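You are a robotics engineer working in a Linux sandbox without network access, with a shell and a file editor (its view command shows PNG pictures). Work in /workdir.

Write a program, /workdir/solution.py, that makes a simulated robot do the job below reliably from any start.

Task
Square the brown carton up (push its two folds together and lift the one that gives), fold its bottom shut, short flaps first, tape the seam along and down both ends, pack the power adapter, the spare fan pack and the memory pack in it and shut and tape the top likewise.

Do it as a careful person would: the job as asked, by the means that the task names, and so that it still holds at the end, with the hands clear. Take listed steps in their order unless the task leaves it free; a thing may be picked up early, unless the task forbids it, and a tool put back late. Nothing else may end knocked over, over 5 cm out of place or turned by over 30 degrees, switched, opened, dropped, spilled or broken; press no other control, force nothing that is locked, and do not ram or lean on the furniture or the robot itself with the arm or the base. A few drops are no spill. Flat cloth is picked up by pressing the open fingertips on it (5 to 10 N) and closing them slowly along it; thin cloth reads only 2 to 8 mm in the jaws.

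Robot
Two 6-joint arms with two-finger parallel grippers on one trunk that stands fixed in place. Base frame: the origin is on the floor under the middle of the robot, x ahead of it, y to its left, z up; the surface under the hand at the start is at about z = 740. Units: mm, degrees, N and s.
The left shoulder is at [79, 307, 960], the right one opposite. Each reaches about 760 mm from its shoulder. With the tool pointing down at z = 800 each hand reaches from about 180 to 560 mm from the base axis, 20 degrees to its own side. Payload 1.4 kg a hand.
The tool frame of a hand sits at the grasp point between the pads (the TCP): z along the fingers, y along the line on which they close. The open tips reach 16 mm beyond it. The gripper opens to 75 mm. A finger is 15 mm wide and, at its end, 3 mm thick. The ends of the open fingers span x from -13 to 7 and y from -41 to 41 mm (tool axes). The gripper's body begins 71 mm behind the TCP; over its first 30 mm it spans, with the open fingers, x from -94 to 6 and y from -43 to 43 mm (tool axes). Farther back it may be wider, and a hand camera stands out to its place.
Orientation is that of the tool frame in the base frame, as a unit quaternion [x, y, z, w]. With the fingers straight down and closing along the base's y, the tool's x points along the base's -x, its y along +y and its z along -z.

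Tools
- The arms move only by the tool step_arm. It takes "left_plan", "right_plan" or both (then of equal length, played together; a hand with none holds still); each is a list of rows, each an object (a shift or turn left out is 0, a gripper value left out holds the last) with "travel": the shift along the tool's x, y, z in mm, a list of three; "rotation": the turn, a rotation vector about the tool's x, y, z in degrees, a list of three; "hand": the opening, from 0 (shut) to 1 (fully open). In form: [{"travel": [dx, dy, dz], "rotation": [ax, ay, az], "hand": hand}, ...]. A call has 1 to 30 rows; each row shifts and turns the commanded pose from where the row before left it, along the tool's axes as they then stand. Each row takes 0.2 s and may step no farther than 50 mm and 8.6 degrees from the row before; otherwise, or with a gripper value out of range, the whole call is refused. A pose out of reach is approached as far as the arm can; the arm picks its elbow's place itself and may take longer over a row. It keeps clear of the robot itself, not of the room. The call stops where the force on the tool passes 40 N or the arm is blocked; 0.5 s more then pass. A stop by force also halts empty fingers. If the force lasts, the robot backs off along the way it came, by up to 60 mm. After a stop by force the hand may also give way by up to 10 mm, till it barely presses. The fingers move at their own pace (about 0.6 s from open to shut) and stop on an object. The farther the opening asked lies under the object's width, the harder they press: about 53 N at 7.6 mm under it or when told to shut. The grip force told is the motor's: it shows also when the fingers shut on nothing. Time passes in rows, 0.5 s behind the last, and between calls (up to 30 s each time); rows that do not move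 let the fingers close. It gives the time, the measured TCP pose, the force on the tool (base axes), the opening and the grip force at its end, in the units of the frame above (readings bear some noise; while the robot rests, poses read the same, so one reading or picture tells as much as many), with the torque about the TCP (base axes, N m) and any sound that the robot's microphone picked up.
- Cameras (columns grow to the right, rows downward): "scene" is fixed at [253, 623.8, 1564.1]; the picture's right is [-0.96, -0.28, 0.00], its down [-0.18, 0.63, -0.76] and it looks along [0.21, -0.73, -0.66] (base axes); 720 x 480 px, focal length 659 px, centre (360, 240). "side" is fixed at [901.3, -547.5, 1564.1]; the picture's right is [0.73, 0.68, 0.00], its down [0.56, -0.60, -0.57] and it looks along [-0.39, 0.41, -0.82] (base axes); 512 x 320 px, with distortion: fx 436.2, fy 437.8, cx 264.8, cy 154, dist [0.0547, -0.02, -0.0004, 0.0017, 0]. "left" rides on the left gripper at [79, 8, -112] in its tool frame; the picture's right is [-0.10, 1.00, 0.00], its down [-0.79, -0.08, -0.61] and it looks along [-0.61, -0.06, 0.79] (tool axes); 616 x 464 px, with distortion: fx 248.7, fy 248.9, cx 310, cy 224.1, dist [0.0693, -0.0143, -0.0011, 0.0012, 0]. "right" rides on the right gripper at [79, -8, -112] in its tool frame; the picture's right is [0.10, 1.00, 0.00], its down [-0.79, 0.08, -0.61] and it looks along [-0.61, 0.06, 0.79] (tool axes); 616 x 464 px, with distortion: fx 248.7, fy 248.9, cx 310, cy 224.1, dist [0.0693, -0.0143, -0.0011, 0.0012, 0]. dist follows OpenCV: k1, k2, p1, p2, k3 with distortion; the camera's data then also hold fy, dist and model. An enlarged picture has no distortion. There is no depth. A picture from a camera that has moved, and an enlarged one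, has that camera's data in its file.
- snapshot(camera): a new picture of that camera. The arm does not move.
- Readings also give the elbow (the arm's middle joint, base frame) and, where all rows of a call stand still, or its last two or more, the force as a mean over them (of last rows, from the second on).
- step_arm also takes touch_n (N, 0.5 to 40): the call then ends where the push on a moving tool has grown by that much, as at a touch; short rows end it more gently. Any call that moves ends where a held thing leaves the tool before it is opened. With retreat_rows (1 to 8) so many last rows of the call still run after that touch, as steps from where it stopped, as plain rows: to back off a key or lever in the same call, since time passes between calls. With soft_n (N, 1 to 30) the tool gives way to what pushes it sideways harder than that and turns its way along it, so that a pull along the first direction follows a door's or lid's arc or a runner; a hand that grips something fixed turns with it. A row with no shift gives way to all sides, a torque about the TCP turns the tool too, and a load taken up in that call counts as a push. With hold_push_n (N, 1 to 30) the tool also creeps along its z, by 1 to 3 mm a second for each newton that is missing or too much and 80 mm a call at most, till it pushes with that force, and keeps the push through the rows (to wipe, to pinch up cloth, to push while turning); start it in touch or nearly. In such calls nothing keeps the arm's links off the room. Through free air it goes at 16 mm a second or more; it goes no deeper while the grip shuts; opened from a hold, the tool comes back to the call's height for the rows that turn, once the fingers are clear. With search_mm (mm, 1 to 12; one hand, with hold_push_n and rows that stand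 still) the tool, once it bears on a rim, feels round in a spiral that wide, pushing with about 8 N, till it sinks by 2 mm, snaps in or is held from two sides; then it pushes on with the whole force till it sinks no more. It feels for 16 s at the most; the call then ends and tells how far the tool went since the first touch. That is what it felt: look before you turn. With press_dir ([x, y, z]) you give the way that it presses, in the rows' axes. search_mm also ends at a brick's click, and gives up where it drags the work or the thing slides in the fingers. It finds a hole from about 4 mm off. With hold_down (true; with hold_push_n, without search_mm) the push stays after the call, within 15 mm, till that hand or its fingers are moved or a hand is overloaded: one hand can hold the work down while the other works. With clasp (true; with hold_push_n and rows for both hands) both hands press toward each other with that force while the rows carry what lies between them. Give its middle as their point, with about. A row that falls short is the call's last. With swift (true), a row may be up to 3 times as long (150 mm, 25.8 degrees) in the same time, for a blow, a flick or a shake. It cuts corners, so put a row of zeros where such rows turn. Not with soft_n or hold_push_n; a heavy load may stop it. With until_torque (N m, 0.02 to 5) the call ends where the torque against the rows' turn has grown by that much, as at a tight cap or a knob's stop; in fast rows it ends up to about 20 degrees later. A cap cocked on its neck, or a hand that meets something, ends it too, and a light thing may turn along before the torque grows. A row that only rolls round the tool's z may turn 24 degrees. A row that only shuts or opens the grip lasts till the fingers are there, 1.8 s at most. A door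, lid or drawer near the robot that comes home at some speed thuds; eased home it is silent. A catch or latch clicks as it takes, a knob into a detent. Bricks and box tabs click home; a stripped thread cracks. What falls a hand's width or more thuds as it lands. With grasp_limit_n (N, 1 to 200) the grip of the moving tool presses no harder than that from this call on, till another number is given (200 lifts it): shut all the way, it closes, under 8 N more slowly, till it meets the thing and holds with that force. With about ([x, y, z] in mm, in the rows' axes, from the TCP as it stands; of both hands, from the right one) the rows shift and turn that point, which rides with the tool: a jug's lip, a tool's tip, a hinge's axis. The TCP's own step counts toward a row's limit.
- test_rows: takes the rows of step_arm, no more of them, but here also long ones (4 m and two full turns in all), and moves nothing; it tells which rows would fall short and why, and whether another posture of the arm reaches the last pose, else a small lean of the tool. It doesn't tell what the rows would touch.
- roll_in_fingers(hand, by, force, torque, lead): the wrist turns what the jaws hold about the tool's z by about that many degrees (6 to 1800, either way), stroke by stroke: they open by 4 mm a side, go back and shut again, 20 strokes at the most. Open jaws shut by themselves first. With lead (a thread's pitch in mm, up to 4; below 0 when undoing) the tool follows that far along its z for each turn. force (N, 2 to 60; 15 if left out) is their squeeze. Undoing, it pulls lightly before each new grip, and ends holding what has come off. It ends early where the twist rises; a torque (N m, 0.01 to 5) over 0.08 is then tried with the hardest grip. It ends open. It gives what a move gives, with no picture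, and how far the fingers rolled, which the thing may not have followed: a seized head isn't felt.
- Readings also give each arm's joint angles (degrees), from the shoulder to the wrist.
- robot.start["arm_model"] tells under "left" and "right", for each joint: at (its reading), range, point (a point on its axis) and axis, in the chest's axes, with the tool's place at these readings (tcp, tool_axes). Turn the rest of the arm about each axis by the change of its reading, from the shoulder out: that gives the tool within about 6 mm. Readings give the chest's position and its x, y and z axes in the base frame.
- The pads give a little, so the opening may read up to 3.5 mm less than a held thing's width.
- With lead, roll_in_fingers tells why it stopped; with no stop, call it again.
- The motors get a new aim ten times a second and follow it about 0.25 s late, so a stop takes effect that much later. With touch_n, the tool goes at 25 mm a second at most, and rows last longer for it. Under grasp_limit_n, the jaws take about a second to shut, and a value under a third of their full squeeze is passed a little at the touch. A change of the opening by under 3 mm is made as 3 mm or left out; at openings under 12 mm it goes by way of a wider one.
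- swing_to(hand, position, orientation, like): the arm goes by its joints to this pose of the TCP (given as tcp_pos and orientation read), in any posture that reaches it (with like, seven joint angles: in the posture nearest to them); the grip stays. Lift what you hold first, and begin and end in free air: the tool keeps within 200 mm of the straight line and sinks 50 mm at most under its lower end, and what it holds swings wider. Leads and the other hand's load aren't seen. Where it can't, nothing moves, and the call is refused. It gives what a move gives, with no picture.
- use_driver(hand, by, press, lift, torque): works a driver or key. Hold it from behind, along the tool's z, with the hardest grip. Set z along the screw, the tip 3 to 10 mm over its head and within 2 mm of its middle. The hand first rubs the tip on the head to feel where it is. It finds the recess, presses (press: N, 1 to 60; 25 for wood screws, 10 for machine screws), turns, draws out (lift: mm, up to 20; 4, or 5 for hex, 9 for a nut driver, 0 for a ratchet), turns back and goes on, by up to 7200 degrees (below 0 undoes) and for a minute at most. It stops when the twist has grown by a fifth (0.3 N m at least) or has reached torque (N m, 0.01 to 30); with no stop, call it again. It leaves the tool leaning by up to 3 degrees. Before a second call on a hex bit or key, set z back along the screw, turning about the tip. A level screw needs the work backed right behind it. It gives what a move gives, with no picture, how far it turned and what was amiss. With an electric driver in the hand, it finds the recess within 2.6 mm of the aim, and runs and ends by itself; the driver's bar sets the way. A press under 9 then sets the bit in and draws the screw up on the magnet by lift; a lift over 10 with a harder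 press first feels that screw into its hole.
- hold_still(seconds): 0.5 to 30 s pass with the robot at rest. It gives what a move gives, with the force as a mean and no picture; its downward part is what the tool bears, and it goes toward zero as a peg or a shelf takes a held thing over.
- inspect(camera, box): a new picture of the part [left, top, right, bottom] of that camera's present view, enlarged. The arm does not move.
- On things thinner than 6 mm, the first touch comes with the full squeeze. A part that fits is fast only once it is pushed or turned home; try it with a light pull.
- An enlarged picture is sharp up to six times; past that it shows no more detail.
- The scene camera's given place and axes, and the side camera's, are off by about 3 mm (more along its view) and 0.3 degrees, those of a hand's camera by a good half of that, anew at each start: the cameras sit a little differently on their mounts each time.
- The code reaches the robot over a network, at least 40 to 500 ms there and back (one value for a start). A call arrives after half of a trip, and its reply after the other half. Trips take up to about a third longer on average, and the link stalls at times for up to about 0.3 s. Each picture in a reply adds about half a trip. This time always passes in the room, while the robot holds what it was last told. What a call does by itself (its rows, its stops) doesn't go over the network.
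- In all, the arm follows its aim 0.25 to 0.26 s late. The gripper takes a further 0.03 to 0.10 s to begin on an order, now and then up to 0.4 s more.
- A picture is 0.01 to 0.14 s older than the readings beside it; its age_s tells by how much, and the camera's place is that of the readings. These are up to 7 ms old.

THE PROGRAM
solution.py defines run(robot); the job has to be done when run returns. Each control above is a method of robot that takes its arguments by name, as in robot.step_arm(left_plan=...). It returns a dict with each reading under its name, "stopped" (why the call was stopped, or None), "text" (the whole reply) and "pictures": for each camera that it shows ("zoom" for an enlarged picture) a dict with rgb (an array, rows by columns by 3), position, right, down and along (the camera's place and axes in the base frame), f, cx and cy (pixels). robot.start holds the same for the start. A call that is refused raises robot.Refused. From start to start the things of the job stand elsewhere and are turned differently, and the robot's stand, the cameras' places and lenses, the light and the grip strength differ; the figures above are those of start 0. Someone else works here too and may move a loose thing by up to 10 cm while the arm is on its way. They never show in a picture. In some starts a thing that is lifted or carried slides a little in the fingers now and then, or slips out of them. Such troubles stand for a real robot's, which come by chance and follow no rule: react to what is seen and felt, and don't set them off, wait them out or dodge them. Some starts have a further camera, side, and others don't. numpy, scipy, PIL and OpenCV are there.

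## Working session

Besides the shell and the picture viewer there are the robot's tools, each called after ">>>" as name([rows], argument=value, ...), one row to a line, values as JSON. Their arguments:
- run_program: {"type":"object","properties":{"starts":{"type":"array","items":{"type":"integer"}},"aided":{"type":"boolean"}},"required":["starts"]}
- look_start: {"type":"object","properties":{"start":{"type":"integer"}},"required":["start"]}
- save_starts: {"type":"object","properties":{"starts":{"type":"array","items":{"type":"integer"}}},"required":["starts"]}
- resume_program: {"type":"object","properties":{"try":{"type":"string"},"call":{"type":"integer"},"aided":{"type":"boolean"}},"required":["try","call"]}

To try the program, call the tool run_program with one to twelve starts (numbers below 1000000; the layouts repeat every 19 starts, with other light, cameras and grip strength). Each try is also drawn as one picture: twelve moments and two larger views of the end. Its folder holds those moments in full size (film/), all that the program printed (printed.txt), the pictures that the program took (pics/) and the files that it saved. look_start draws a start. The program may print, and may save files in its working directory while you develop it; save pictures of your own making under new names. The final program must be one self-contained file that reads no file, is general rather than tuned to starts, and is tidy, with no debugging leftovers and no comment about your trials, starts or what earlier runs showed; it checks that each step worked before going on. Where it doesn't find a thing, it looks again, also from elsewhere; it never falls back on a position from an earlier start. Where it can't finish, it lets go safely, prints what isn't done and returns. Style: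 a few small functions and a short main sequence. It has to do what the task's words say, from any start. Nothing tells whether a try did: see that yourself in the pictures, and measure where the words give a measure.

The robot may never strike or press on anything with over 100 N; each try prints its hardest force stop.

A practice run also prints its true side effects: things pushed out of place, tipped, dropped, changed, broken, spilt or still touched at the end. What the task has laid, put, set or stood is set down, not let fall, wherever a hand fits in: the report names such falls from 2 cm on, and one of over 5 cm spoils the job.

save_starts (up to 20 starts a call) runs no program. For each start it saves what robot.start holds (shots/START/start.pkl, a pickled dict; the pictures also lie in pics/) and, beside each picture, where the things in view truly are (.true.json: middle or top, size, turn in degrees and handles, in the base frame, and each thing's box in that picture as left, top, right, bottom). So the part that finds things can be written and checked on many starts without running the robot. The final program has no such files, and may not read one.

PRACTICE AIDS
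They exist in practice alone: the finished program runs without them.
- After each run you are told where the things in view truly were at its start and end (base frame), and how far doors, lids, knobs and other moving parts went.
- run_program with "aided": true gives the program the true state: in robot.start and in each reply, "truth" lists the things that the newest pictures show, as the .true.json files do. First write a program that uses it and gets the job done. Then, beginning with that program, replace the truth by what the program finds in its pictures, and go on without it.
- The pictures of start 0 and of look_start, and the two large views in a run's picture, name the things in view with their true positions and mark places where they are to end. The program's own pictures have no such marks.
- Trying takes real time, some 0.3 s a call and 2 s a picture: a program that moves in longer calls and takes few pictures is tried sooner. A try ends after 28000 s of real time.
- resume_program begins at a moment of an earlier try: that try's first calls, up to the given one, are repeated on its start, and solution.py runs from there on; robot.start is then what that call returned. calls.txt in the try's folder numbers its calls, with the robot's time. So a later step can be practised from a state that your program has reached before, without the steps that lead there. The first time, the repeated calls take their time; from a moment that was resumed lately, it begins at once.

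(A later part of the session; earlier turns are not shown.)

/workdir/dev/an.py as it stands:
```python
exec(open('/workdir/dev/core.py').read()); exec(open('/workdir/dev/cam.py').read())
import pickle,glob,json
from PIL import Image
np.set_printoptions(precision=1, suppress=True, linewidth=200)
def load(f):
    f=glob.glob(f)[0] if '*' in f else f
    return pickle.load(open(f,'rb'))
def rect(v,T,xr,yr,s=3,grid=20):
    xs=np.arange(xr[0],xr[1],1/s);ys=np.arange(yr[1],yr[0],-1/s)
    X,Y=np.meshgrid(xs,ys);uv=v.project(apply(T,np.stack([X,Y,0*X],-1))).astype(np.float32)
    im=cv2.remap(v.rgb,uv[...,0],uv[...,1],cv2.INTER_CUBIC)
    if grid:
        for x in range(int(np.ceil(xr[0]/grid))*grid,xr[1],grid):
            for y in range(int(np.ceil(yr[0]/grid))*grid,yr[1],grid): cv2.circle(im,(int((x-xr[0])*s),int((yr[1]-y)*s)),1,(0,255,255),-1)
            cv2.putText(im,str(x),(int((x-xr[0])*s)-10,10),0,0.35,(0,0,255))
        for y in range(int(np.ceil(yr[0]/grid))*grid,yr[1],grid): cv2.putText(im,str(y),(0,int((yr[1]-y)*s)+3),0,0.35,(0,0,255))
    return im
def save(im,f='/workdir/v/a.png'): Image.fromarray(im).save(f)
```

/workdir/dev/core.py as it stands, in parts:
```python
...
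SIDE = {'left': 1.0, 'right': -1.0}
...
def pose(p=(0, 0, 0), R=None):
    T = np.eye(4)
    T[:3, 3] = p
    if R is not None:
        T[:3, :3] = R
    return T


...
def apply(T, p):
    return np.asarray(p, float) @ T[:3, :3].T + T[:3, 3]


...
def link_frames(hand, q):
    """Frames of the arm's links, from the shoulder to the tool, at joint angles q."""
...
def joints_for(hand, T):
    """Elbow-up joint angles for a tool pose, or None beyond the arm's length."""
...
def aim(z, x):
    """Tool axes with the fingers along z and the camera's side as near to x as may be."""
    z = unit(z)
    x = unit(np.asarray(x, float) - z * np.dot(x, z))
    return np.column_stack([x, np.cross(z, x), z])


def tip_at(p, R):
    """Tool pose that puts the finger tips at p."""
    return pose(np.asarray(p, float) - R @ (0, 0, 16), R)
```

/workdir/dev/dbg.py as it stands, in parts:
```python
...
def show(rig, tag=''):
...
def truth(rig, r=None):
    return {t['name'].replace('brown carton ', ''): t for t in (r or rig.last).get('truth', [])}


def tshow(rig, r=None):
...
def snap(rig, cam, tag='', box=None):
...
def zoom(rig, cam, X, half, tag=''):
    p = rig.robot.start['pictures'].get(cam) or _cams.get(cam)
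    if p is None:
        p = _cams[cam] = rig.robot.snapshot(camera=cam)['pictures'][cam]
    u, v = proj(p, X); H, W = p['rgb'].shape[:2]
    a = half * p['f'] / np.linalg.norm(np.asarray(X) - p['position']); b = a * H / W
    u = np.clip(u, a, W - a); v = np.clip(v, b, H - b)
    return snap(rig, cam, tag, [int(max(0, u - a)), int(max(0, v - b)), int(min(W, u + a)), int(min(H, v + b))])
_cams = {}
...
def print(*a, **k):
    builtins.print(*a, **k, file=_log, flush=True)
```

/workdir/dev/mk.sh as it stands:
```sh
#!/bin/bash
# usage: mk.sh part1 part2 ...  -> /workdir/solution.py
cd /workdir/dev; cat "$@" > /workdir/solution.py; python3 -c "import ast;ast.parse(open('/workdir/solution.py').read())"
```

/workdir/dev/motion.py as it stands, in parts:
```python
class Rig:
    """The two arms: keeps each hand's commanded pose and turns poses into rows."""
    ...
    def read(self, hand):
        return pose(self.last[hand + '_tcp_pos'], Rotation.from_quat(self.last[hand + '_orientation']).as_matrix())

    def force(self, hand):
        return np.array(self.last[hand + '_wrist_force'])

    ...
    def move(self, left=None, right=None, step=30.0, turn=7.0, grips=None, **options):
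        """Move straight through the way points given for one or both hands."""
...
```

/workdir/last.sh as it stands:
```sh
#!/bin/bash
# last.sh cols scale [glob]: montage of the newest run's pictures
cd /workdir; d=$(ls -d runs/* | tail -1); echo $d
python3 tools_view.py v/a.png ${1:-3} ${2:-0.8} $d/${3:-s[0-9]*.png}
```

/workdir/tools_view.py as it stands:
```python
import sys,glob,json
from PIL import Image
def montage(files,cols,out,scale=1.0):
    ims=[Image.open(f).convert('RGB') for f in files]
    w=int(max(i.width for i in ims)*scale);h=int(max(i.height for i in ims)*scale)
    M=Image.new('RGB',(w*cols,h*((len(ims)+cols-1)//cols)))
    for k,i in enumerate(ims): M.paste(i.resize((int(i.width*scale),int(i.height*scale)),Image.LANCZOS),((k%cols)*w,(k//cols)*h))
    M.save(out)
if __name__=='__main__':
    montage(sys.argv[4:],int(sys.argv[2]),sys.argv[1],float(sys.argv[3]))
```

View /workdir/v/a.png

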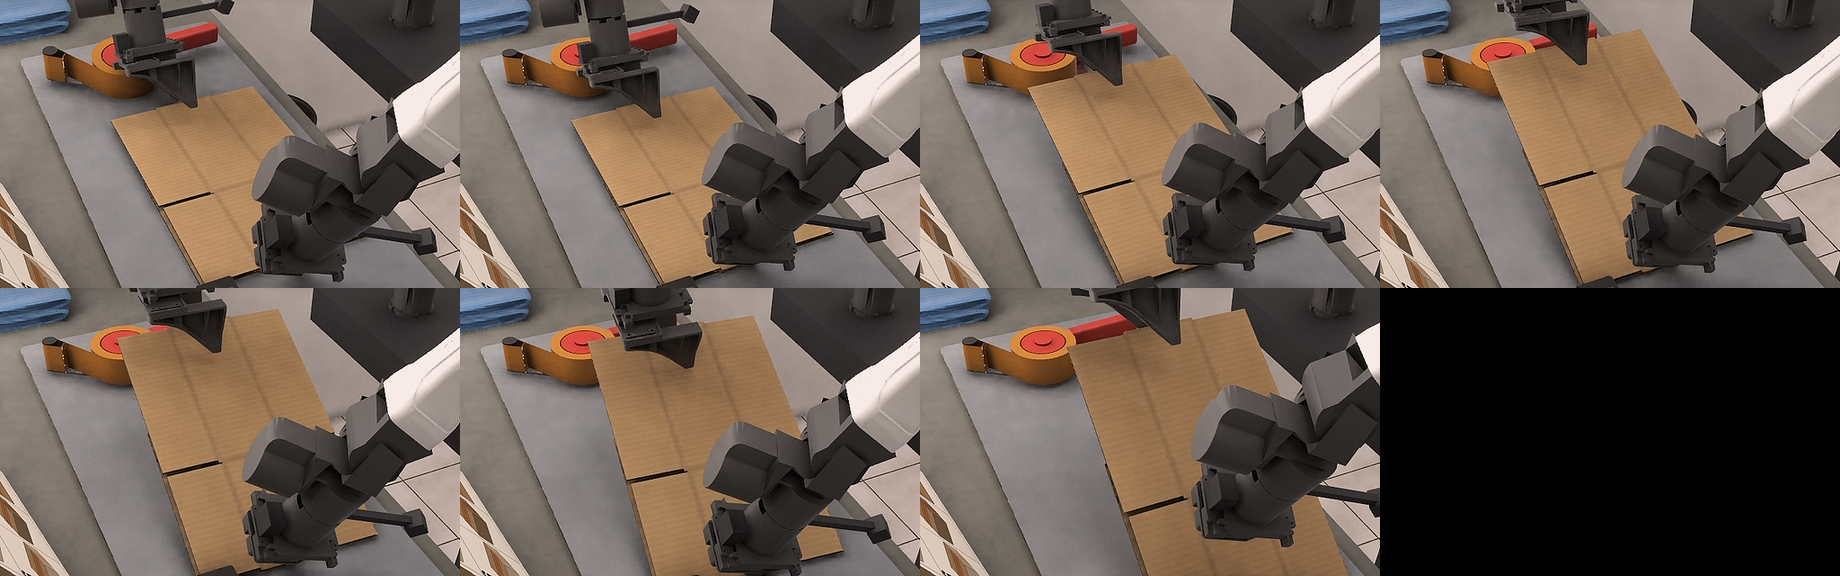

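```bash
cd /workdir/dev; cat >> core.py <<'E'


STIFFNESS = np.array([80, 80, 80, 10, 10, 10.0]) * 1000


def jacobian(hand, q, point):
    """Shift (mm) and turn (rad) of a point on the tool for a radian of each joint."""
    s = -SIDE[hand]
    f = link_frames(hand, q)
    axes = [np.array([0, 0, s]), f[0][:3, 1], f[1][:3, 1], f[2][:3, 1], s * f[3][:3, 0], s * f[4][:3, 2]]
    origins = [np.array([60, 300 * SIDE[hand], 960])] + [T[:3, 3] for T in f[:5]]
    return np.array([np.r_[np.cross(a, point - o), a] for a, o in zip(axes, origins)]).T


def pushing(hand, T, force, point=None):
    """The command at which the soft arm, held up at pose T, pushes with this force."""
    q = joints_for(hand, T)
    J = jacobian(hand, q, apply(T, (0, 0, 12)) if point is None else np.asarray(point, float))
    return link_frames(hand, q + np.degrees(J[:3].T @ force / STIFFNESS))[-1]
E
python3 - <<'E'
exec(open('/workdir/dev/an.py').read())
for f in sorted(glob.glob('/workdir/runs/007_start4/s0[456]*.pkl')):
    d=load(f);l=d['last']
    print([t['now'] for t in d['truth'] if 'wall' in t['name']])
    a={'4':60,'5':90,'6':120}[f.split('/')[-1][2]]
    RR = aim((0, 0.4, -1), (-1, 0, 0))
    C=tip_at((430,-105-262+150-150*math.cos(math.radians(a))+12,750+150*math.sin(math.radians(a))*0.9),RR)@pose((0,37,0))
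    C2=tip_at((430,-105+112-8,748),aim((0.25, -0.55, -1), (-1, 0.3, 0)))
    for h,C in (('right',C),('left',C2)):
        q=np.delete(l[h+'_joint angles'],2);qc=joints_for(h,C)
        J=jacobian(h,q,np.array(l[h+'_tcp_pos']));tau=J.T@np.r_[l[h+'_wrist_force'],1000*np.array(l[h+'_torque'])]
        print(h,'dq',q-qc,'tau',tau/1000,'kp',tau/1000/np.radians(q-qc))
E
cat > e4.py <<'E'

def run(robot):
    g = Rig(robot)
    c = np.array(truth(g)['brown carton']['centre'])
    RL = aim((0.25, -0.55, -1), (-1, 0.3, 0)); RR = aim((0, 0.2, -1), (-1, 0, 0))
    L = lambda dy, z: tip_at((c[0], c[1] + 112 + dy, z), RL)
    Rr = lambda dy, z: tip_at((c[0], c[1] - 262 + dy, z), RR) @ pose((0, 37, 0))
    g.move(L(15, 830), Rr(-8, 830), grips={'left': 0, 'right': 75})
    g.move(L(15, 750), Rr(-8, 746), step=15); show(g)
    g.move(L(-3, 750), Rr(8, 746), step=15); show(g)
    A, B = g.read('left'), g.read('right')
    snap(g, 'right', 'a', [200, 100, 420, 266]); snap(g, 'left', 'a', [200, 100, 420, 266])
    for F in (5, 10, 15, 20, 25, 30, 34, 38):
        g.move(pushing('left', A, (0, -F, -1)), pushing('right', B, (0, F, 0)), step=10); show(g, F); tshow(g)
        print([t['now'] for k, t in truth(g).items() if 'wall' in k])
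        if max(t['now'] for k, t in truth(g).items() if k in ('left wall', 'right wall')) > 5: break
    snap(g, 'right', 'a', [200, 100, 420, 266]); snap(g, 'left', 'a', [200, 100, 420, 266])
    tshow(g, zoom(g, 'side', c + (0, -75, 50), 320))
E
./mk.sh core.py motion.py dbg.py e4.py
cat > /workdir/log.sh <<'E'
#!/bin/bash
cd /workdir; cat $(ls -d runs/* | tail -1)/log.txt | sed 's/brown carton: //; s/inside.*None;//' | uniq
E
chmod +x /workdir/log.sh
```

```text
[2.0, 2.0, 178.0]
right dq [-3.3 -0.6 -0.  -0.9  9.7 -3.2] tau [-4.  -0.8 -0.4  0.1  1.9 -0.5] kp [ 69.7  71.5 432.6  -9.   11.4   9.7]
left dq [-0.7 -1.  -0.4  1.5  0.6  0.3] tau [-1.4 -2.2 -0.6  0.2  0.1 -0. ] kp [110.4 121.7  89.1   8.   10.5  -0.3]
[2.0, 2.0, 178.0]
right dq [-5.4 -1.4 -0.2  4.5 18.9 -5.3] tau [-6.5 -1.9 -0.4  1.   3.4 -0.9] kp [ 69.8  79.3 126.3  12.9  10.3   9.8]
left dq [-1.8 -1.4 -0.3  2.4  2.9  0.1] tau [-2.7 -3.2 -0.7  0.4  0.5 -0. ] kp [ 86.5 125.7 146.4  10.1   9.4 -28.6]
[2.0, 2.0, 178.0]
right dq [-7.4 -2.9  0.4 12.5 28.2 -6.6] tau [-9.7 -3.3  0.2  2.5  5.  -1.1] kp [75.4 65.  21.2 11.6 10.2  9.6]
left dq [-2.9 -1.9 -0.3  3.8  6.2 -0.6] tau [-4.6 -4.2 -1.2  0.4  1.1 -0.2] kp [ 89.9 123.7 256.8   6.1  10.2  16.5]
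```

>>> run_program(starts=[4], aided=true)

```text
start 4: the program ran to its end; ended at 18 s after 16 calls; force stops 0; side effects: parcel right is still touched; picture: runs/008_start4/film.png
truly, at the start (base frame, mm): brown carton middle [430.0, -105.0, 750.0], turned -90.0 degrees; power adapter middle [544.0, 69.0, 763.0], turned -1.0 degrees; brown carton inside top [390.0, -105.0, 826.0], turned -90.0 degrees; spare fan pack middle [401.0, 140.0, 761.0], turned 161.0 degrees; memory pack middle [487.0, 242.0, 758.0], turned -82.0 degrees; brown carton front bottom flap middle [346.0, -105.0, 750.0], turned to 0.0 degrees (shut 90.0, open 0.0); brown carton left bottom flap middle [350.0, -70.0, 756.0], turned to 0.0 degrees (shut 90.0, open 0.0); brown carton back bottom flap middle [346.0, -255.0, 759.0], turned to 0.0 degrees (shut 90.0, open 0.0); brown carton right bottom flap middle [350.0, -290.0, 752.0], turned to -0.0 degrees (shut 90.0, open 0.0); brown carton left wall middle [430.0, -70.0, 756.0], turned to 2.0 degrees (shut 90.0, open 0.0); brown carton back wall middle [430.0, -255.0, 759.0], turned to 178.0 degrees (shut 90.0, open 0.0); grey work board middle [460.0, -180.0, 744.0], turned -90.0 degrees; brown carton right wall middle [430.0, -290.0, 752.0], turned to 2.0 degrees (shut 90.0, open 0.0); brown carton left top flap middle [510.0, -70.0, 756.0], turned to 0.0 degrees (shut 90.0, open 0.0); brown carton front top flap middle [514.0, -105.0, 750.0], turned to 0.0 degrees (shut 90.0, open 0.0); brown carton back top flap middle [514.0, -255.0, 759.0], turned to 0.0 degrees (shut 90.0, open 0.0)
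truly, at the end (base frame, mm): brown carton middle [444.0, 55.0, 762.0], turned -103.0 degrees; power adapter middle [581.0, 189.0, 763.0], turned -13.0 degrees; brown carton inside top [407.0, 72.0, 838.0], turned -103.0 degrees; spare fan pack middle [409.0, 219.0, 761.0], turned 171.0 degrees; memory pack middle [491.0, 245.0, 758.0], turned -86.0 degrees; brown carton right wall middle [403.0, -124.0, 785.0], turned to 2.0 degrees (shut 90.0, open 0.0); brown carton back wall middle [411.0, -89.0, 787.0], turned to 178.0 degrees (shut 90.0, open 0.0); brown carton right top flap middle [481.0, -141.0, 785.0], turned to -0.0 degrees (shut 90.0, open 0.0); grey work board middle [460.0, -180.0, 744.0], turned -90.0 degrees; brown carton right bottom flap middle [325.0, -106.0, 785.0], turned to -0.0 degrees (shut 90.0, open 0.0); brown carton back top flap middle [493.0, -108.0, 787.0], turned to 0.0 degrees (shut 90.0, open 0.0); brown carton back bottom flap middle [329.0, -70.0, 787.0], turned to 0.0 degrees (shut 90.0, open 0.0); brown carton front bottom flap middle [362.0, 74.0, 762.0], turned to -0.0 degrees (shut 90.0, open 0.0); brown carton front top flap middle [526.0, 37.0, 762.0], turned to -0.0 degrees (shut 90.0, open 0.0); brown carton left wall middle [452.0, 90.0, 764.0], turned to 2.0 degrees (shut 90.0, open 0.0); brown carton left bottom flap middle [374.0, 108.0, 764.0], turned to 0.0 degrees (shut 90.0, open 0.0)
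truly, parts that move: brown carton front bottom flap turns from 90 (shut) to 0 (open) degrees: 0 at the start, 0 to 0 on the way, -0 at the end; brown carton left bottom flap turns from 90 (shut) to 0 (open) degrees: 0 at the start, 0 to 0 on the way, 0 at the end; brown carton back bottom flap turns from 90 (shut) to 0 (open) degrees: 0 at the start, 0 to 0 on the way, 0 at the end; brown carton right bottom flap turns from 90 (shut) to 0 (open) degrees: -0 at the start, -0 to -0 on the way, -0 at the end; brown carton left wall turns from 90 (shut) to 0 (open) degrees: 2 at the start, 2 to 2 on the way, 2 at the end; brown carton back wall turns from 90 (shut) to 0 (open) degrees: 178 at the start, 178 to 178 on the way, 178 at the end; brown carton right wall turns from 90 (shut) to 0 (open) degrees: 2 at the start, 2 to 2 on the way, 2 at the end; brown carton left top flap turns from 90 (shut) to 0 (open) degrees: 0 at the start, 0 to 0 on the way, 0 at the end
```

```bash
cd /workdir; ./last.sh 3 0.9; ./log.sh
```

```text
runs/008_start4
 t=4.5 | l [428.   28.2 768.5] err [ 1.4 -1.3  4.8] [-0.  -0.1  0.1] F [0.9 0.4 1.6] w 0.0 | r [ 432.7 -341.3  772.5] err [2.7 0.6 3.6] [-0.4 -0.2 -0.1] F [0.2 0.  1.2] w 75.0 
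 t=5.6 | l [428.   14.5 768.7] err [1.4 3.  5. ] [ 0.2 -0.   0.1] F [-2.1  1.8  1.5] w 0.0 | r [ 432.  -331.7  770.4] err [ 2.  -5.8  1.5] [-1.  -0.1 -0.2] F [ 1.8 -1.   0. ] w 75.0 
5 t=7.8 | l [428.4   7.8 771.1] err [ 1.  16.5 -7.7] [3.4 0.4 1.8] F [0.3 2.9 1.5] w 0.0 | r [ 431.2 -328.8  770.6] err [  2.6 -21.6  -2.4] [-4.4 -0.9  0.1] F [-2.2 -2.8  1.6] w 75.0 
     [430.0, -106.0, 750.0] y-90.0 t0;  babo=0 bato=0 bawa=178 frbo=0 frto=0 lebo=0 leto=0 lewa=2 ribo=-0 rito=-0 riwa=2
[2.0, 178.0, 2.0]
10 t=9.1 | l [429.6   5.2 773.6] err [  2.2  39.  -21. ] [7.9 1.8 4. ] F [-0.5  6.9  1.3] w 0.0 | r [ 431.  -326.5  771.2] err [  6.6 -43.2  -6. ] [-9.2 -2.   0.2] F [-0.9 -8.2 -0.8] w 75.0 
     [430.0, -106.0, 750.0] y-90.0 t0;  babo=0 bato=0 bawa=178 frbo=0 frto=0 lebo=0 leto=0 lewa=2 ribo=-0 rito=-0 riwa=2
[2.0, 178.0, 2.0]
15 t=10.4 | l [423.5 -53.9 804.3] err [-1.8  3.9 -7.5] [ 2.   0.2 -0.2] F [-0.8 -1.2 -0.1] w 0.0 | r [ 426.1 -267.1  779.7] err [ 6.4 -7.  -3.2] [-3.2 -1.8  1.7] F [0.4 1.  0.4] w 75.0 
     [438.0, -40.0, 751.0] y-93.0 t1;  bato=0 bawa=178 frbo=-0 frto=-0 lebo=0 leto=0 lewa=2 ribo=-0 rito=-0 riwa=2
[2.0, 2.0, 178.0]
20 t=11.7 | l [420.5 -78.4 824.3] err [-0.5  2.  -5.7] [0.9 0.3 0.3] F [ 1.3 -0.3 -0.2] w 0.0 | r [ 413.9 -246.2  787.2] err [-0.7 -8.5 -2.7] [-1.7  0.   0.1] F [-1.7 -1.7 -0.4] w 75.0 
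     [438.0, -18.0, 752.0] y-96.0 t1;  babo=0 bato=0 bawa=178 frbo=-0 frto=-0 lebo=0 lewa=2 ribo=-0 rito=-0 riwa=2
[2.0, 178.0, 2.0]
25 t=13.0 | l [412.9 -97.8 840.4] err [-1.6  3.6 -8.8] [1.  0.8 0.3] F [-1.   1.1 -0.4] w 0.0 | r [ 408.  -222.8  793.8] err [-1.2 -6.6 -4.5] [-1.8 -0.2  0.1] F [ 2.9 -1.2 -1.4] w 75.0 
     [441.0, 6.0, 754.0] y-98.0 t2;  babo=0 bato=0 bawa=178 frbo=-0 frto=-0 lebo=0 lewa=2 ribo=-0 rito=-0 riwa=2
[2.0, 178.0, 2.0]
30 t=14.2 | l [ 406.2 -117.7  861.7] err [ 0.2  3.  -7.2] [0.8 0.5 0.5] F [ 0.6 -1.1 -1. ] w 0.0 | r [ 403.6 -203.4  803.9] err [ 0.1 -7.6 -3.9] [-2.1 -0.3  0.2] F [-0.3 -1.2  0.3] w 75.0 
     [443.0, 26.0, 756.0] y-100.0 t3;  babo=0 bato=0 bawa=178 frbo=-0 frto=-0 lebo=0 lewa=2 ribo=-0 rito=-0 riwa=2
[2.0, 178.0, 2.0]
34 t=15.5 | l [ 397.  -131.9  877.9] err [-0.7  2.8 -7. ] [1.  0.8 0.4] F [ 1.3 -0.5  0.1] w 0.0 | r [ 397.2 -187.5  812.1] err [-1.8 -7.2 -4.2] [-1.8  0.2  0.1] F [-3.8 -0.5 -0.1] w 75.0 
     [444.0, 42.0, 759.0] y-102.0 t5;  babo=0 bato=0 bawa=178 frbo=-0 frto=-0 lebo=0 lewa=2 ribo=-0 rito=-0 riwa=2
[2.0, 178.0, 2.0]
38 t=16.8 | l [ 388.5 -144.7  894.9] err [ 0.2  2.8 -6.1] [0.8 0.3 0.5] F [-2.4  2.   0.4] w 0.0 | r [ 393.3 -172.   821.2] err [-1.2 -6.5 -4.2] [-1.8 -0.   0.2] F [-0.5 -1.2  0. ] w 75.0 
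     [444.0, 55.0, 762.0] y-103.0 t6;  babo=0 bato=0 bawa=178 frbo=-0 frto=-0 lebo=0 lewa=2 ribo=-0 rito=-0 riwa=2
[2.0, 178.0, 2.0]
     [444.0, 55.0, 762.0] y-103.0 t6;  babo=0 bato=0 bawa=178 frbo=-0 frto=-0 lebo=0 lewa=2 ribo=-0 rito=-0 riwa=2
```

View /workdir/v/a.png

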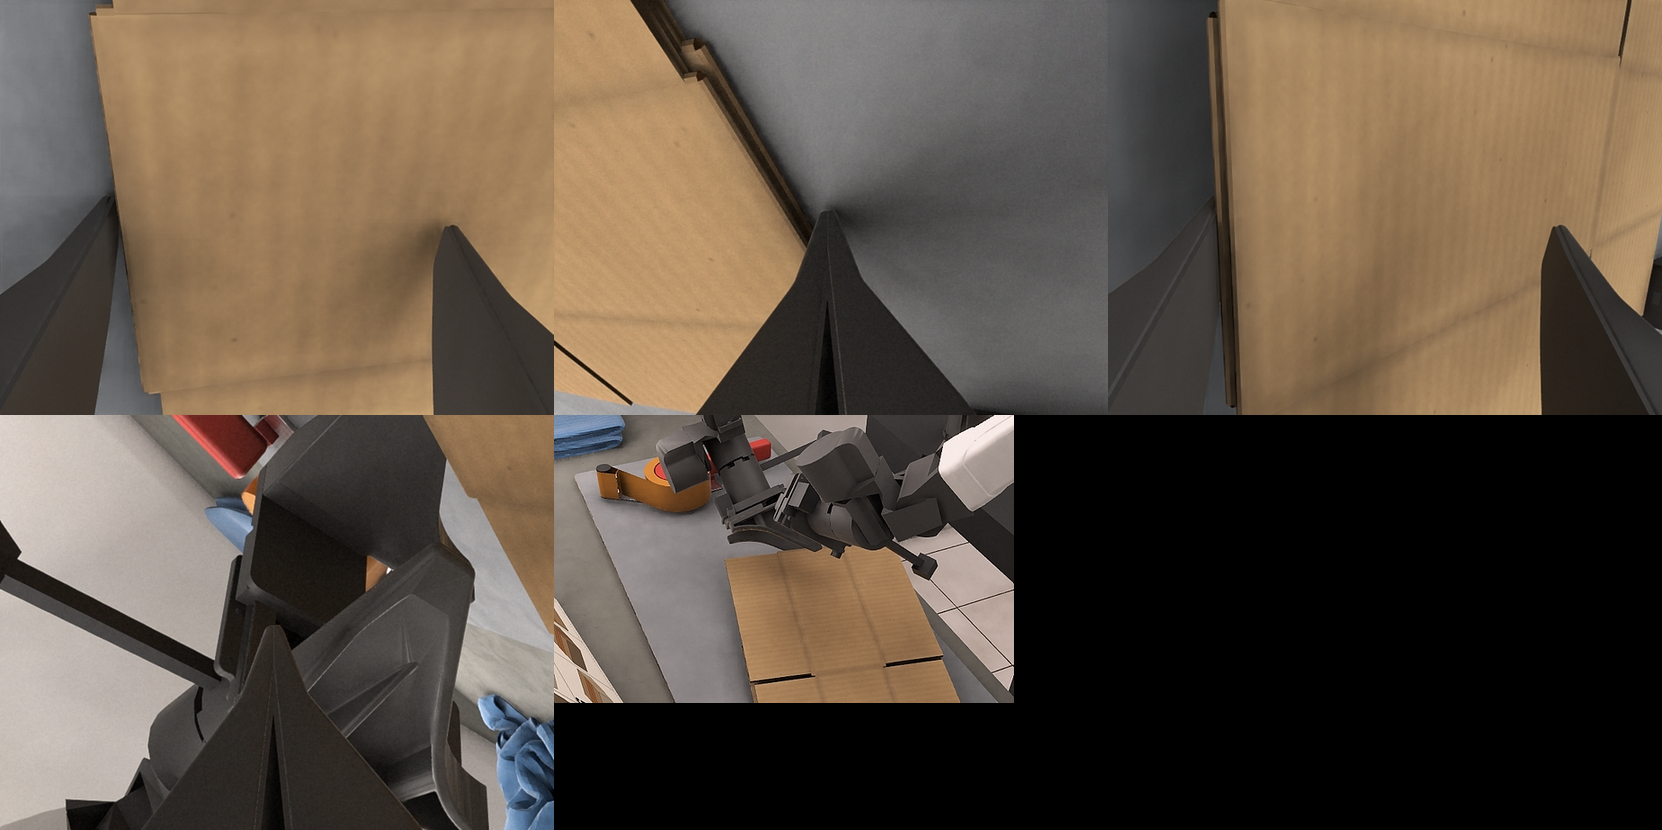

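```bash
cd /workdir/dev; cat >> dbg.py <<'E'


def walls(g):
    T = truth(g)
    return [T[k]['now'] for k in ('left wall', 'right wall') if k in T] + [180 - T[k]['now'] for k in ('back wall',) if k in T]


def brief(g, tag=''):
    T = truth(g); c = T.get('brown carton', {})
    print(tag, ' | '.join(f'{g.read(h)[:3,3]} F{g.force(h)}' for h in SIDE), 'walls', np.array(walls(g)), c.get('centre'), c.get('yaw'), c.get('tilt'))
E
cat > e4.py <<'E'

def run(robot):
    g = Rig(robot)
    c = np.array(truth(g)['brown carton']['centre'])
    RL = aim((0.25, -0.45, -1), (-1, 0.3, 0))
    L = lambda dy, z: tip_at((c[0], c[1] + 112 + dy, z), RL)
    Rr = lambda dy, z: tip_at((c[0], c[1] - 262 + dy, z), RR) @ pose((0, 37, 0))
    RR = aim((0, 0.2, -1), (-1, 0, 0))
    g.move(L(15, 830), Rr(-8, 830), grips={'left': 0, 'right': 75})
    g.move(L(15, 750), Rr(-8, 746), step=15); brief(g)
    g.move(L(-3, 750), Rr(8, 746), step=15); brief(g)
    A, B = g.read('left'), g.read('right')
    for F in (0, 5, 10, 15, 20, 25, 30, 34):
        g.move(pushing('left', A, (0, -F * 0.7, -12)), pushing('right', B, (0, F, -1)), step=10); brief(g, F)
        if max(walls(g)) > 5 or np.linalg.norm(g.read('right')[:3, 3] - B[:3, 3]) > 25: break
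    snap(g, 'right', 'a', [200, 100, 420, 266]); snap(g, 'left', 'a', [200, 100, 420, 266])
    for dz in (3, 6, 10, 15, 20, 30):
        g.move(right=pushing('right', pose((0, 0, dz)) @ B, (0, F, 0)), step=10); brief(g, dz)
        if max(walls(g)) > 5 or abs(g.read('right')[1, 3] - B[1, 3]) > 25: break
    tshow(g, zoom(g, 'side', c + (0, -75, 50), 320))
E
./mk.sh core.py motion.py dbg.py e4.py
```

```text
(no output)
```

>>> run_program(starts=[4], aided=true)

```text
start 4: the program ran to its end; ended at 23 s after 15 calls; force stops 0; side effects: pk board is still touched; parcel right is still touched; parcel left is still touched; picture: runs/009_start4/film.png
truly, at the start (base frame, mm): brown carton middle [430.0, -105.0, 750.0], turned -90.0 degrees; power adapter middle [544.0, 69.0, 763.0], turned -1.0 degrees; brown carton inside top [390.0, -105.0, 826.0], turned -90.0 degrees; spare fan pack middle [401.0, 140.0, 761.0], turned 161.0 degrees; memory pack middle [487.0, 242.0, 758.0], turned -82.0 degrees; brown carton front bottom flap middle [346.0, -105.0, 750.0], turned to 0.0 degrees (shut 90.0, open 0.0); brown carton left bottom flap middle [350.0, -70.0, 756.0], turned to 0.0 degrees (shut 90.0, open 0.0); brown carton back bottom flap middle [346.0, -255.0, 759.0], turned to 0.0 degrees (shut 90.0, open 0.0); brown carton right bottom flap middle [350.0, -290.0, 752.0], turned to -0.0 degrees (shut 90.0, open 0.0); brown carton left wall middle [430.0, -70.0, 756.0], turned to 2.0 degrees (shut 90.0, open 0.0); brown carton back wall middle [430.0, -255.0, 759.0], turned to 178.0 degrees (shut 90.0, open 0.0); grey work board middle [460.0, -180.0, 744.0], turned -90.0 degrees; brown carton right wall middle [430.0, -290.0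, 752.0], turned to 2.0 degrees (shut 90.0, open 0.0); brown carton left top flap middle [510.0, -70.0, 756.0], turned to 0.0 degrees (shut 90.0, open 0.0); brown carton front top flap middle [514.0, -105.0, 750.0], turned to 0.0 degrees (shut 90.0, open 0.0); brown carton back top flap middle [514.0, -255.0, 759.0], turned to 0.0 degrees (shut 90.0, open 0.0)
truly, at the end (base frame, mm): brown carton middle [432.0, -41.0, 755.0], turned -100.0 degrees; power adapter middle [554.0, 101.0, 763.0], turned -8.0 degrees; brown carton inside top [394.0, -31.0, 831.0], turned -100.0 degrees; spare fan pack middle [401.0, 140.0, 761.0], turned 161.0 degrees; memory pack middle [487.0, 242.0, 758.0], turned -82.0 degrees; brown carton right wall middle [400.0, -224.0, 766.0], turned to 2.1 degrees (shut 90.0, open 0.0); brown carton left wall middle [438.0, -7.0, 760.0], turned to 2.1 degrees (shut 90.0, open 0.0); brown carton back wall middle [406.0, -188.0, 771.0], turned to 177.9 degrees (shut 90.0, open 0.0); brown carton right top flap middle [479.0, -237.0, 766.0], turned to 0.0 degrees (shut 90.0, open 0.0); brown carton right bottom flap middle [321.0, -209.0, 766.0], turned to -0.0 degrees (shut 90.0, open 0.0); brown carton left bottom flap middle [359.0, 7.0, 760.0], turned to 0.0 degrees (shut 90.0, open 0.0); brown carton left top flap middle [517.0, -20.0, 760.0], turned to -0.2 degrees (shut 90.0, open 0.0); brown carton back top flap middle [489.0, -203.0, 771.0], turned to 0.0 degrees (shut 90.0, open 0.0); grey work board middle [460.0, -180.0, 744.0], turned -90.0 degrees; brown carton back bottom flap middle [324.0, -174.0, 771.0], turned to 0.0 degrees (shut 90.0, open 0.0); brown carton front bottom flap middle [349.0, -27.0, 755.0], turned to 0.0 degrees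 (shut 90.0, open 0.0)
truly, parts that move: brown carton front bottom flap turns from 90 (shut) to 0 (open) degrees: 0 at the start, 0 to 0 on the way, 0 at the end; brown carton left bottom flap turns from 90 (shut) to 0 (open) degrees: 0 at the start, 0 to 0 on the way, 0 at the end; brown carton back bottom flap turns from 90 (shut) to 0 (open) degrees: 0 at the start, 0 to 0 on the way, 0 at the end; brown carton right bottom flap turns from 90 (shut) to 0 (open) degrees: -0 at the start, -0 to -0 on the way, -0 at the end; brown carton left wall turns from 90 (shut) to 0 (open) degrees: 2 at the start, 2 to 2.1 on the way, 2.1 at the end; brown carton back wall turns from 90 (shut) to 0 (open) degrees: 178 at the start, 177.9 to 178 on the way, 177.9 at the end; brown carton right wall turns from 90 (shut) to 0 (open) degrees: 2 at the start, 2 to 2.1 on the way, 2.1 at the end; brown carton left top flap turns from 90 (shut) to 0 (open) degrees: 0 at the start, -0.2 to 0 on the way, -0.2 at the end
```

```bash
cd /workdir; ./last.sh 3 0.7; ./log.sh
```

```text
runs/009_start4
 [427.8  26.6 768.8] F[1.2 0.4 0.4] | [ 432.8 -341.7  772.3] F[ 3.  -0.5  0.4] walls [2. 2. 2.] [430.0, -105.0, 750.0] -90.0 0
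 [427.5  12.9 768.5] F[-3.   2.3  1.3] | [ 432.4 -332.7  770.4] F[ 2.7 -1.7  0.9] walls [2. 2. 2.] [430.0, -105.0, 750.0] -90.0 0
0 [428.1  16.  766.3] F[ 0.8 -0.2  9.9] | [ 432.2 -333.9  769.9] F[0.1 0.7 0.6] walls [2. 2. 2.] [430.0, -105.0, 750.0] -90.0 0
5 [426.5  12.9 766.9] F[-0.9  2.9 12.2] | [ 431.4 -324.   771.3] F[-2.7 -3.3 -1.1] walls [2. 2. 2.] [430.0, -101.0, 750.0] -90.0 0
10 [426.3  11.6 767.2] F[-2.3  6.9 11.4] | [ 431.2 -322.1  771.7] F[ 0.8 -7.1  0.6] walls [2. 2. 2.] [430.0, -100.0, 750.0] -90.0 0
15 [426.2  10.5 768.3] F[ 1.7  8.6 11.6] | [ 430.7 -320.2  771.4] F[  0.3 -12.1   1.1] walls [2. 2. 2.] [430.0, -100.0, 750.0] -90.0 0
20 [426.    9.5 768. ] F[ 0.1 12.3 12.3] | [ 430.4 -318.8  771.4] F[ -2.9 -16.3  -0.5] walls [2. 2. 2.] [430.0, -100.0, 750.0] -90.0 0
25 [425.9   8.6 768.5] F[ 0.  15.9 13.8] | [ 429.9 -316.9  771.7] F[ -1.3 -21.1   0.8] walls [2. 2. 2.] [430.0, -100.0, 750.0] -90.0 0
30 [425.8   7.2 769.1] F[ 0.5 18.5 12.7] | [ 429.  -314.7  772. ] F[ -3.2 -26.4   2.2] walls [2. 2. 2.] [429.0, -100.0, 750.0] -91.0 0
stopped stopped in row 2 (right hand): the arm was blocked (hand on something outside); the commanded pose is now the measured one
34 [426.9  13.5 769.5] F[-0.2  0.  -0.2] | [ 428.6 -324.7  769.5] F[ 1.3 -1.6  3.4] walls [2. 2. 2.] [430.0, -100.0, 750.0] -90.0 0
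3 [445.1  62.3 767.9] F[ 0.9 12.4  7.3] | [ 395.8 -260.2  792.9] F[ -6.4 -20.4  -0.2] walls [2.1 2.1 2.1] [432.0, -42.0, 754.0] -100.0 2
     [432.0, -41.0, 755.0] y-100.0 t3;  babo=0 bato=0 bawa=178 frbo=0 lebo=0 leto=-0 lewa=2 ribo=-0 rito=0 riwa=2
```

```bash
cd /workdir/dev; cat >> motion.py <<'E'

    def settle(self, hand, T, tolerance=1.0, tries=4):
        """Bring the measured pose to T, making up for the joints' friction."""
        for _ in range(tries):
            miss = T[:3, 3] - self.read(hand)[:3, 3]
            if np.linalg.norm(miss) < tolerance:
                break
            self.move(**{hand: pose(self.cmd[hand][:3, 3] + 0.8 * miss, T[:3, :3])})
E
cat > e4.py <<'E'

def run(robot):
    g = Rig(robot)
    c = np.array(truth(g)['brown carton']['centre'])
    RL = aim((0.1, -0.8, -1), (-1, 0, 0))
    L = lambda dy, z: tip_at((c[0] - 10, c[1] + 112 + dy, z), RL)
    Rr = lambda dy, z: tip_at((c[0] - 5, c[1] - 262 + dy, z), RR) @ pose((0, 37, 0))
    RR = aim((0, 0.25, -1), (-1, 0, 0))
    g.move(L(15, 830), Rr(-6, 830), grips={'left': 0, 'right': 75})
    g.move(L(15, 750), Rr(-6, 742), step=15); brief(g)
    g.move(L(-3, 750), Rr(-6, 742), step=15); brief(g)
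    A, B0 = g.read('left'), g.read('right')
    g.move(left=pushing('left', A, (0, -2, -10)))
    for h in (7, 9, 11):
        g.move(right=pose((0, 0, h)) @ B0); g.settle('right', pose((0, 0, h)) @ B0, 0.7); brief(g, f'h{h}')
        g.move(right=pose((0, 18, 0)) @ g.cmd['right'], step=5); brief(g, 'touch')
        B = g.read('right')
        snap(g, 'right', 'a', [200, 140, 310, 223])
        for F, dz in ((6, 0), (12, 0), (12, 8), (18, 8), (24, 8), (24, 16)):
            g.move(pushing('left', A, (0, -F * 0.7, -10)), pushing('right', pose((0, 0, dz)) @ B, (0, F, 0)), step=10); brief(g, (F, dz))
            if max(walls(g)) > 5 or abs(g.read('right')[1, 3] - B[1, 3]) > 25: break
        snap(g, 'right', 'a', [200, 140, 310, 223])
        if max(walls(g)) > 5 or abs(g.read('right')[1, 3] - B[1, 3]) > 25: break
        g.move(pushing('left', A, (0, -2, -10)), pose((0, -5, 3)) @ B)
    snap(g, 'left', 'a', [260, 140, 370, 223])
E
./mk.sh core.py motion.py dbg.py e4.py
```

```text
(no output)
```

>>> run_program(starts=[4], aided=true)

```text
start 4: the program ran to its end; ended at 18 s after 16 calls; force stops 0; side effects: pk board is still touched; parcel is still touched; parcel back is still touched; picture: runs/010_start4/film.png
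truly, at the start (base frame, mm): brown carton middle [430.0, -105.0, 750.0], turned -90.0 degrees; power adapter middle [544.0, 69.0, 763.0], turned -1.0 degrees; brown carton inside top [390.0, -105.0, 826.0], turned -90.0 degrees; spare fan pack middle [401.0, 140.0, 761.0], turned 161.0 degrees; memory pack middle [487.0, 242.0, 758.0], turned -82.0 degrees; brown carton front bottom flap middle [346.0, -105.0, 750.0], turned to 0.0 degrees (shut 90.0, open 0.0); brown carton left bottom flap middle [350.0, -70.0, 756.0], turned to 0.0 degrees (shut 90.0, open 0.0); brown carton back bottom flap middle [346.0, -255.0, 759.0], turned to 0.0 degrees (shut 90.0, open 0.0); brown carton right bottom flap middle [350.0, -290.0, 752.0], turned to -0.0 degrees (shut 90.0, open 0.0); brown carton left wall middle [430.0, -70.0, 756.0], turned to 2.0 degrees (shut 90.0, open 0.0); brown carton back wall middle [430.0, -255.0, 759.0], turned to 178.0 degrees (shut 90.0, open 0.0); grey work board middle [460.0, -180.0, 744.0], turned -90.0 degrees; brown carton right wall middle [430.0, -290.0, 752.0], turned to 2.0 degrees (shut 90.0, open 0.0); brown carton left top flap middle [510.0, -70.0, 756.0], turned to 0.0 degrees (shut 90.0, open 0.0); brown carton front top flap middle [514.0, -105.0, 750.0], turned to 0.0 degrees (shut 90.0, open 0.0); brown carton back top flap middle [514.0, -255.0, 759.0], turned to 0.0 degrees (shut 90.0, open 0.0)
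truly, at the end (base frame, mm): brown carton middle [430.0, -100.0, 750.0], turned -90.0 degrees; power adapter middle [544.0, 69.0, 763.0], turned -1.0 degrees; brown carton inside top [391.0, -100.0, 827.0], turned -90.0 degrees; spare fan pack middle [401.0, 140.0, 761.0], turned 161.0 degrees; memory pack middle [487.0, 242.0, 758.0], turned -82.0 degrees; brown carton right wall middle [430.0, -285.0, 757.0], turned to 5.7 degrees (shut 90.0, open 0.0); brown carton back wall middle [430.0, -249.0, 768.0], turned to 174.3 degrees (shut 90.0, open 0.0); brown carton left wall middle [430.0, -64.0, 761.0], turned to 5.7 degrees (shut 90.0, open 0.0); brown carton right bottom flap middle [350.0, -284.0, 757.0], turned to -0.0 degrees (shut 90.0, open 0.0); brown carton right top flap middle [510.0, -285.0, 757.0], turned to -0.0 degrees (shut 90.0, open 0.0); brown carton left bottom flap middle [350.0, -64.0, 761.0], turned to 0.0 degrees (shut 90.0, open 0.0); brown carton back bottom flap middle [346.0, -249.0, 768.0], turned to 0.0 degrees (shut 90.0, open 0.0); brown carton back top flap middle [514.0, -249.0, 768.0], turned to 0.0 degrees (shut 90.0, open 0.0); brown carton left top flap middle [510.0, -64.0, 761.0], turned to 0.0 degrees (shut 90.0, open 0.0); brown carton front bottom flap middle [346.0, -100.0, 750.0], turned to 0.0 degrees (shut 90.0, open 0.0); brown carton front top flap middle [514.0, -100.0, 750.0], turned to 0.0 degrees (shut 90.0, open 0.0)
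truly, parts that move: brown carton front bottom flap turns from 90 (shut) to 0 (open) degrees: 0 at the start, 0 to 0 on the way, 0 at the end; brown carton left bottom flap turns from 90 (shut) to 0 (open) degrees: 0 at the start, 0 to 0 on the way, 0 at the end; brown carton back bottom flap turns from 90 (shut) to 0 (open) degrees: 0 at the start, 0 to 0 on the way, 0 at the end; brown carton right bottom flap turns from 90 (shut) to 0 (open) degrees: -0 at the start, -0 to -0 on the way, -0 at the end; brown carton left wall turns from 90 (shut) to 0 (open) degrees: 2 at the start, 2 to 5.7 on the way, 5.7 at the end; brown carton back wall turns from 90 (shut) to 0 (open) degrees: 178 at the start, 174.3 to 178 on the way, 174.3 at the end; brown carton right wall turns from 90 (shut) to 0 (open) degrees: 2 at the start, 2 to 5.7 on the way, 5.7 at the end; brown carton left top flap turns from 90 (shut) to 0 (open) degrees: 0 at the start, 0 to 0 on the way, 0 at the end
```

```bash
cd /workdir; ./last.sh 4 0.7; ./log.sh
```

```text
runs/010_start4
 [419.8  30.6 767. ] F[-0.3  1.2  1. ] | [ 427.4 -341.   772.2] F[ 2.5 -0.9  4.2] walls [2. 2. 2.] [430.0, -105.0, 750.0] -90.0 0
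 [420.4  17.2 767.2] F[-1.2  0.8  0.6] | [ 427.1 -341.3  772.1] F[ 0.4 -0.6  3.2] walls [2. 2. 2.] [430.0, -105.0, 750.0] -90.0 0
h7 [419.5  17.  764.9] F[0.9 1.  9.4] | [ 427.4 -341.1  779. ] F[ 0.2 -0.3 -0.8] walls [2. 2. 2.] [430.0, -105.0, 750.0] -90.0 0
touch [419.5  17.  764.9] F[0.9 0.5 9. ] | [ 428.9 -327.9  780.9] F[ 2.3 -1.6  0. ] walls [2. 2. 2.] [430.0, -102.0, 750.0] -90.0 0
(6, 0) [419.3  16.8 765.4] F[0.8 3.5 9.3] | [ 428.3 -325.5  780.9] F[-1.8 -4.3 -0.7] walls [2. 2. 2.] [430.0, -101.0, 750.0] -90.0 0
(12, 0) [418.5  15.1 766.2] F[0.4 8.  9.8] | [ 428.6 -323.5  780.7] F[-0.3 -9.8  0.7] walls [2. 2. 2.] [430.0, -101.0, 750.0] -90.0 0
(12, 8) [418.6  15.4 766.2] F[0.3 8.5 9.5] | [ 426.6 -323.3  784.1] F[ 0.4 -9.5 -1.2] walls [2.7 2.7 2.7] [430.0, -101.0, 750.0] -90.0 0
(18, 8) [418.3  14.4 767. ] F[ 0.2 13.2 11. ] | [ 427.5 -320.6  788.4] F[ -1.  -14.7  -0.5] walls [4.7 4.7 4.7] [430.0, -101.0, 750.0] -90.0 0
(24, 8) [418.2  14.  767.5] F[ 0.1 17.4 12. ] | [ 428.3 -317.3  791.1] F[ -1.4 -20.1   0.7] walls [5.7 5.7 5.7] [430.0, -100.0, 750.0] -90.0 0
```

View /workdir/v/a.png

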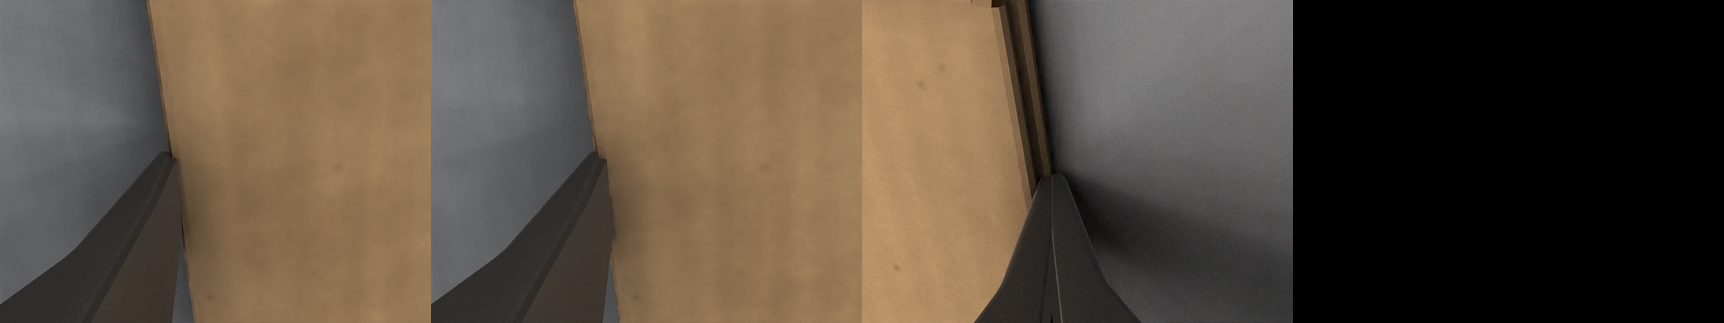

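```bash
cd /workdir/dev; cat >> dbg.py <<'E'


class Counted:
    def __init__(self, robot, n=0):
        self._r, self.n, self.start, self.Refused = robot, n, robot.start, robot.Refused

    def __getattr__(self, k):
        f = getattr(self._r, k)
        def call(**a):
            self.n += 1
            return f(**a)
        return call


def checkpoint(g, name, **state):
    d = {k: v for k, v in g.__dict__.items() if k != 'robot'}
    pickle.dump((g.robot.n, d, state, _cams), open(f'cp_{name}.pkl', 'wb'))
    print('CHECKPOINT', name, g.robot.n)


def begin(robot, cp=None):
    if cp is None:
        g = Rig(Counted(robot)); _cams.update(robot.start['pictures'])
        return g, {}
    import glob
    n, d, state, cams = pickle.load(open(glob.glob(f'/workdir/runs/{cp[0]}*/cp_{cp[1]}.pkl')[0], 'rb'))
    g = Rig.__new__(Rig); g.__dict__.update(d); g.robot = Counted(robot, n); _cams.update(cams)
    return g, state
E
sed -i "s/p = rig.robot.start\['pictures'\].get(cam) or _cams.get(cam)/p = _cams.get(cam)/" dbg.py
cat > e5.py <<'E'

def run(robot):
    g, _ = begin(robot)
    c = np.array(truth(g)['brown carton']['centre'])
    RL = aim((0.1, -0.8, -1), (-1, 0, 0))
    L = lambda dy, z: tip_at((c[0] - 10, c[1] + 112 + dy, z), RL)
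    RR = aim((0, 0.0, -1), (-1, 0, 0))
    Rr = lambda dy, z: tip_at((c[0] - 5, c[1] - 265 + dy, z), RR)
    g.move(L(15, 830), Rr(-10, 830), grips={'left': 0, 'right': 0})
    g.move(L(15, 750), Rr(-10, 742), step=15); brief(g)
    g.move(L(-3, 750), Rr(-10, 750), step=15); brief(g)
    A = g.read('left')
    g.move(pushing('left', A, (0, -2, -10)), Rr(20, 750), step=8); brief(g, 'touch')
    B = g.read('right')
    for F, dz in ((6, 0), (10, 0), (10, 8), (14, 10), (18, 12), (18, 20)):
        g.move(pushing('left', A, (0, -F * 0.7, -10)), pushing('right', pose((0, 0, dz)) @ B, (0, F, 0)), step=10); brief(g, (F, dz))
        if max(walls(g)) > 4 or abs(g.read('right')[1, 3] - B[1, 3]) > 25: break
    arc = lambda a: pose((0, 150 - 150 * math.cos(math.radians(a)), 150 * math.sin(math.radians(a)) - 5)) @ B
    for a, F in ((12, 8), (20, 5), (30, 3), (45, 2), (60, 2), (75, 1), (90, 1)):
        g.move(pushing('left', A, (0, -F * 0.7, -6)), pushing('right', arc(a), (0, F, 0)), step=10); brief(g, a)
    checkpoint(g, 'up', A=A, B=B, c=c)
    tshow(g, zoom(g, 'side', c + (0, -75, 50), 320))
    for a in (75, 60, 45, 30):
        g.move(right=pose((0, -10, 0)) @ arc(a), step=10); brief(g, a)
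    g.last = robot.hold_still(seconds=10); brief(g)
    tshow(g, zoom(g, 'side', c + (0, -75, 50), 320))
E
./mk.sh core.py motion.py dbg.py e5.py
```

```text
(no output)
```

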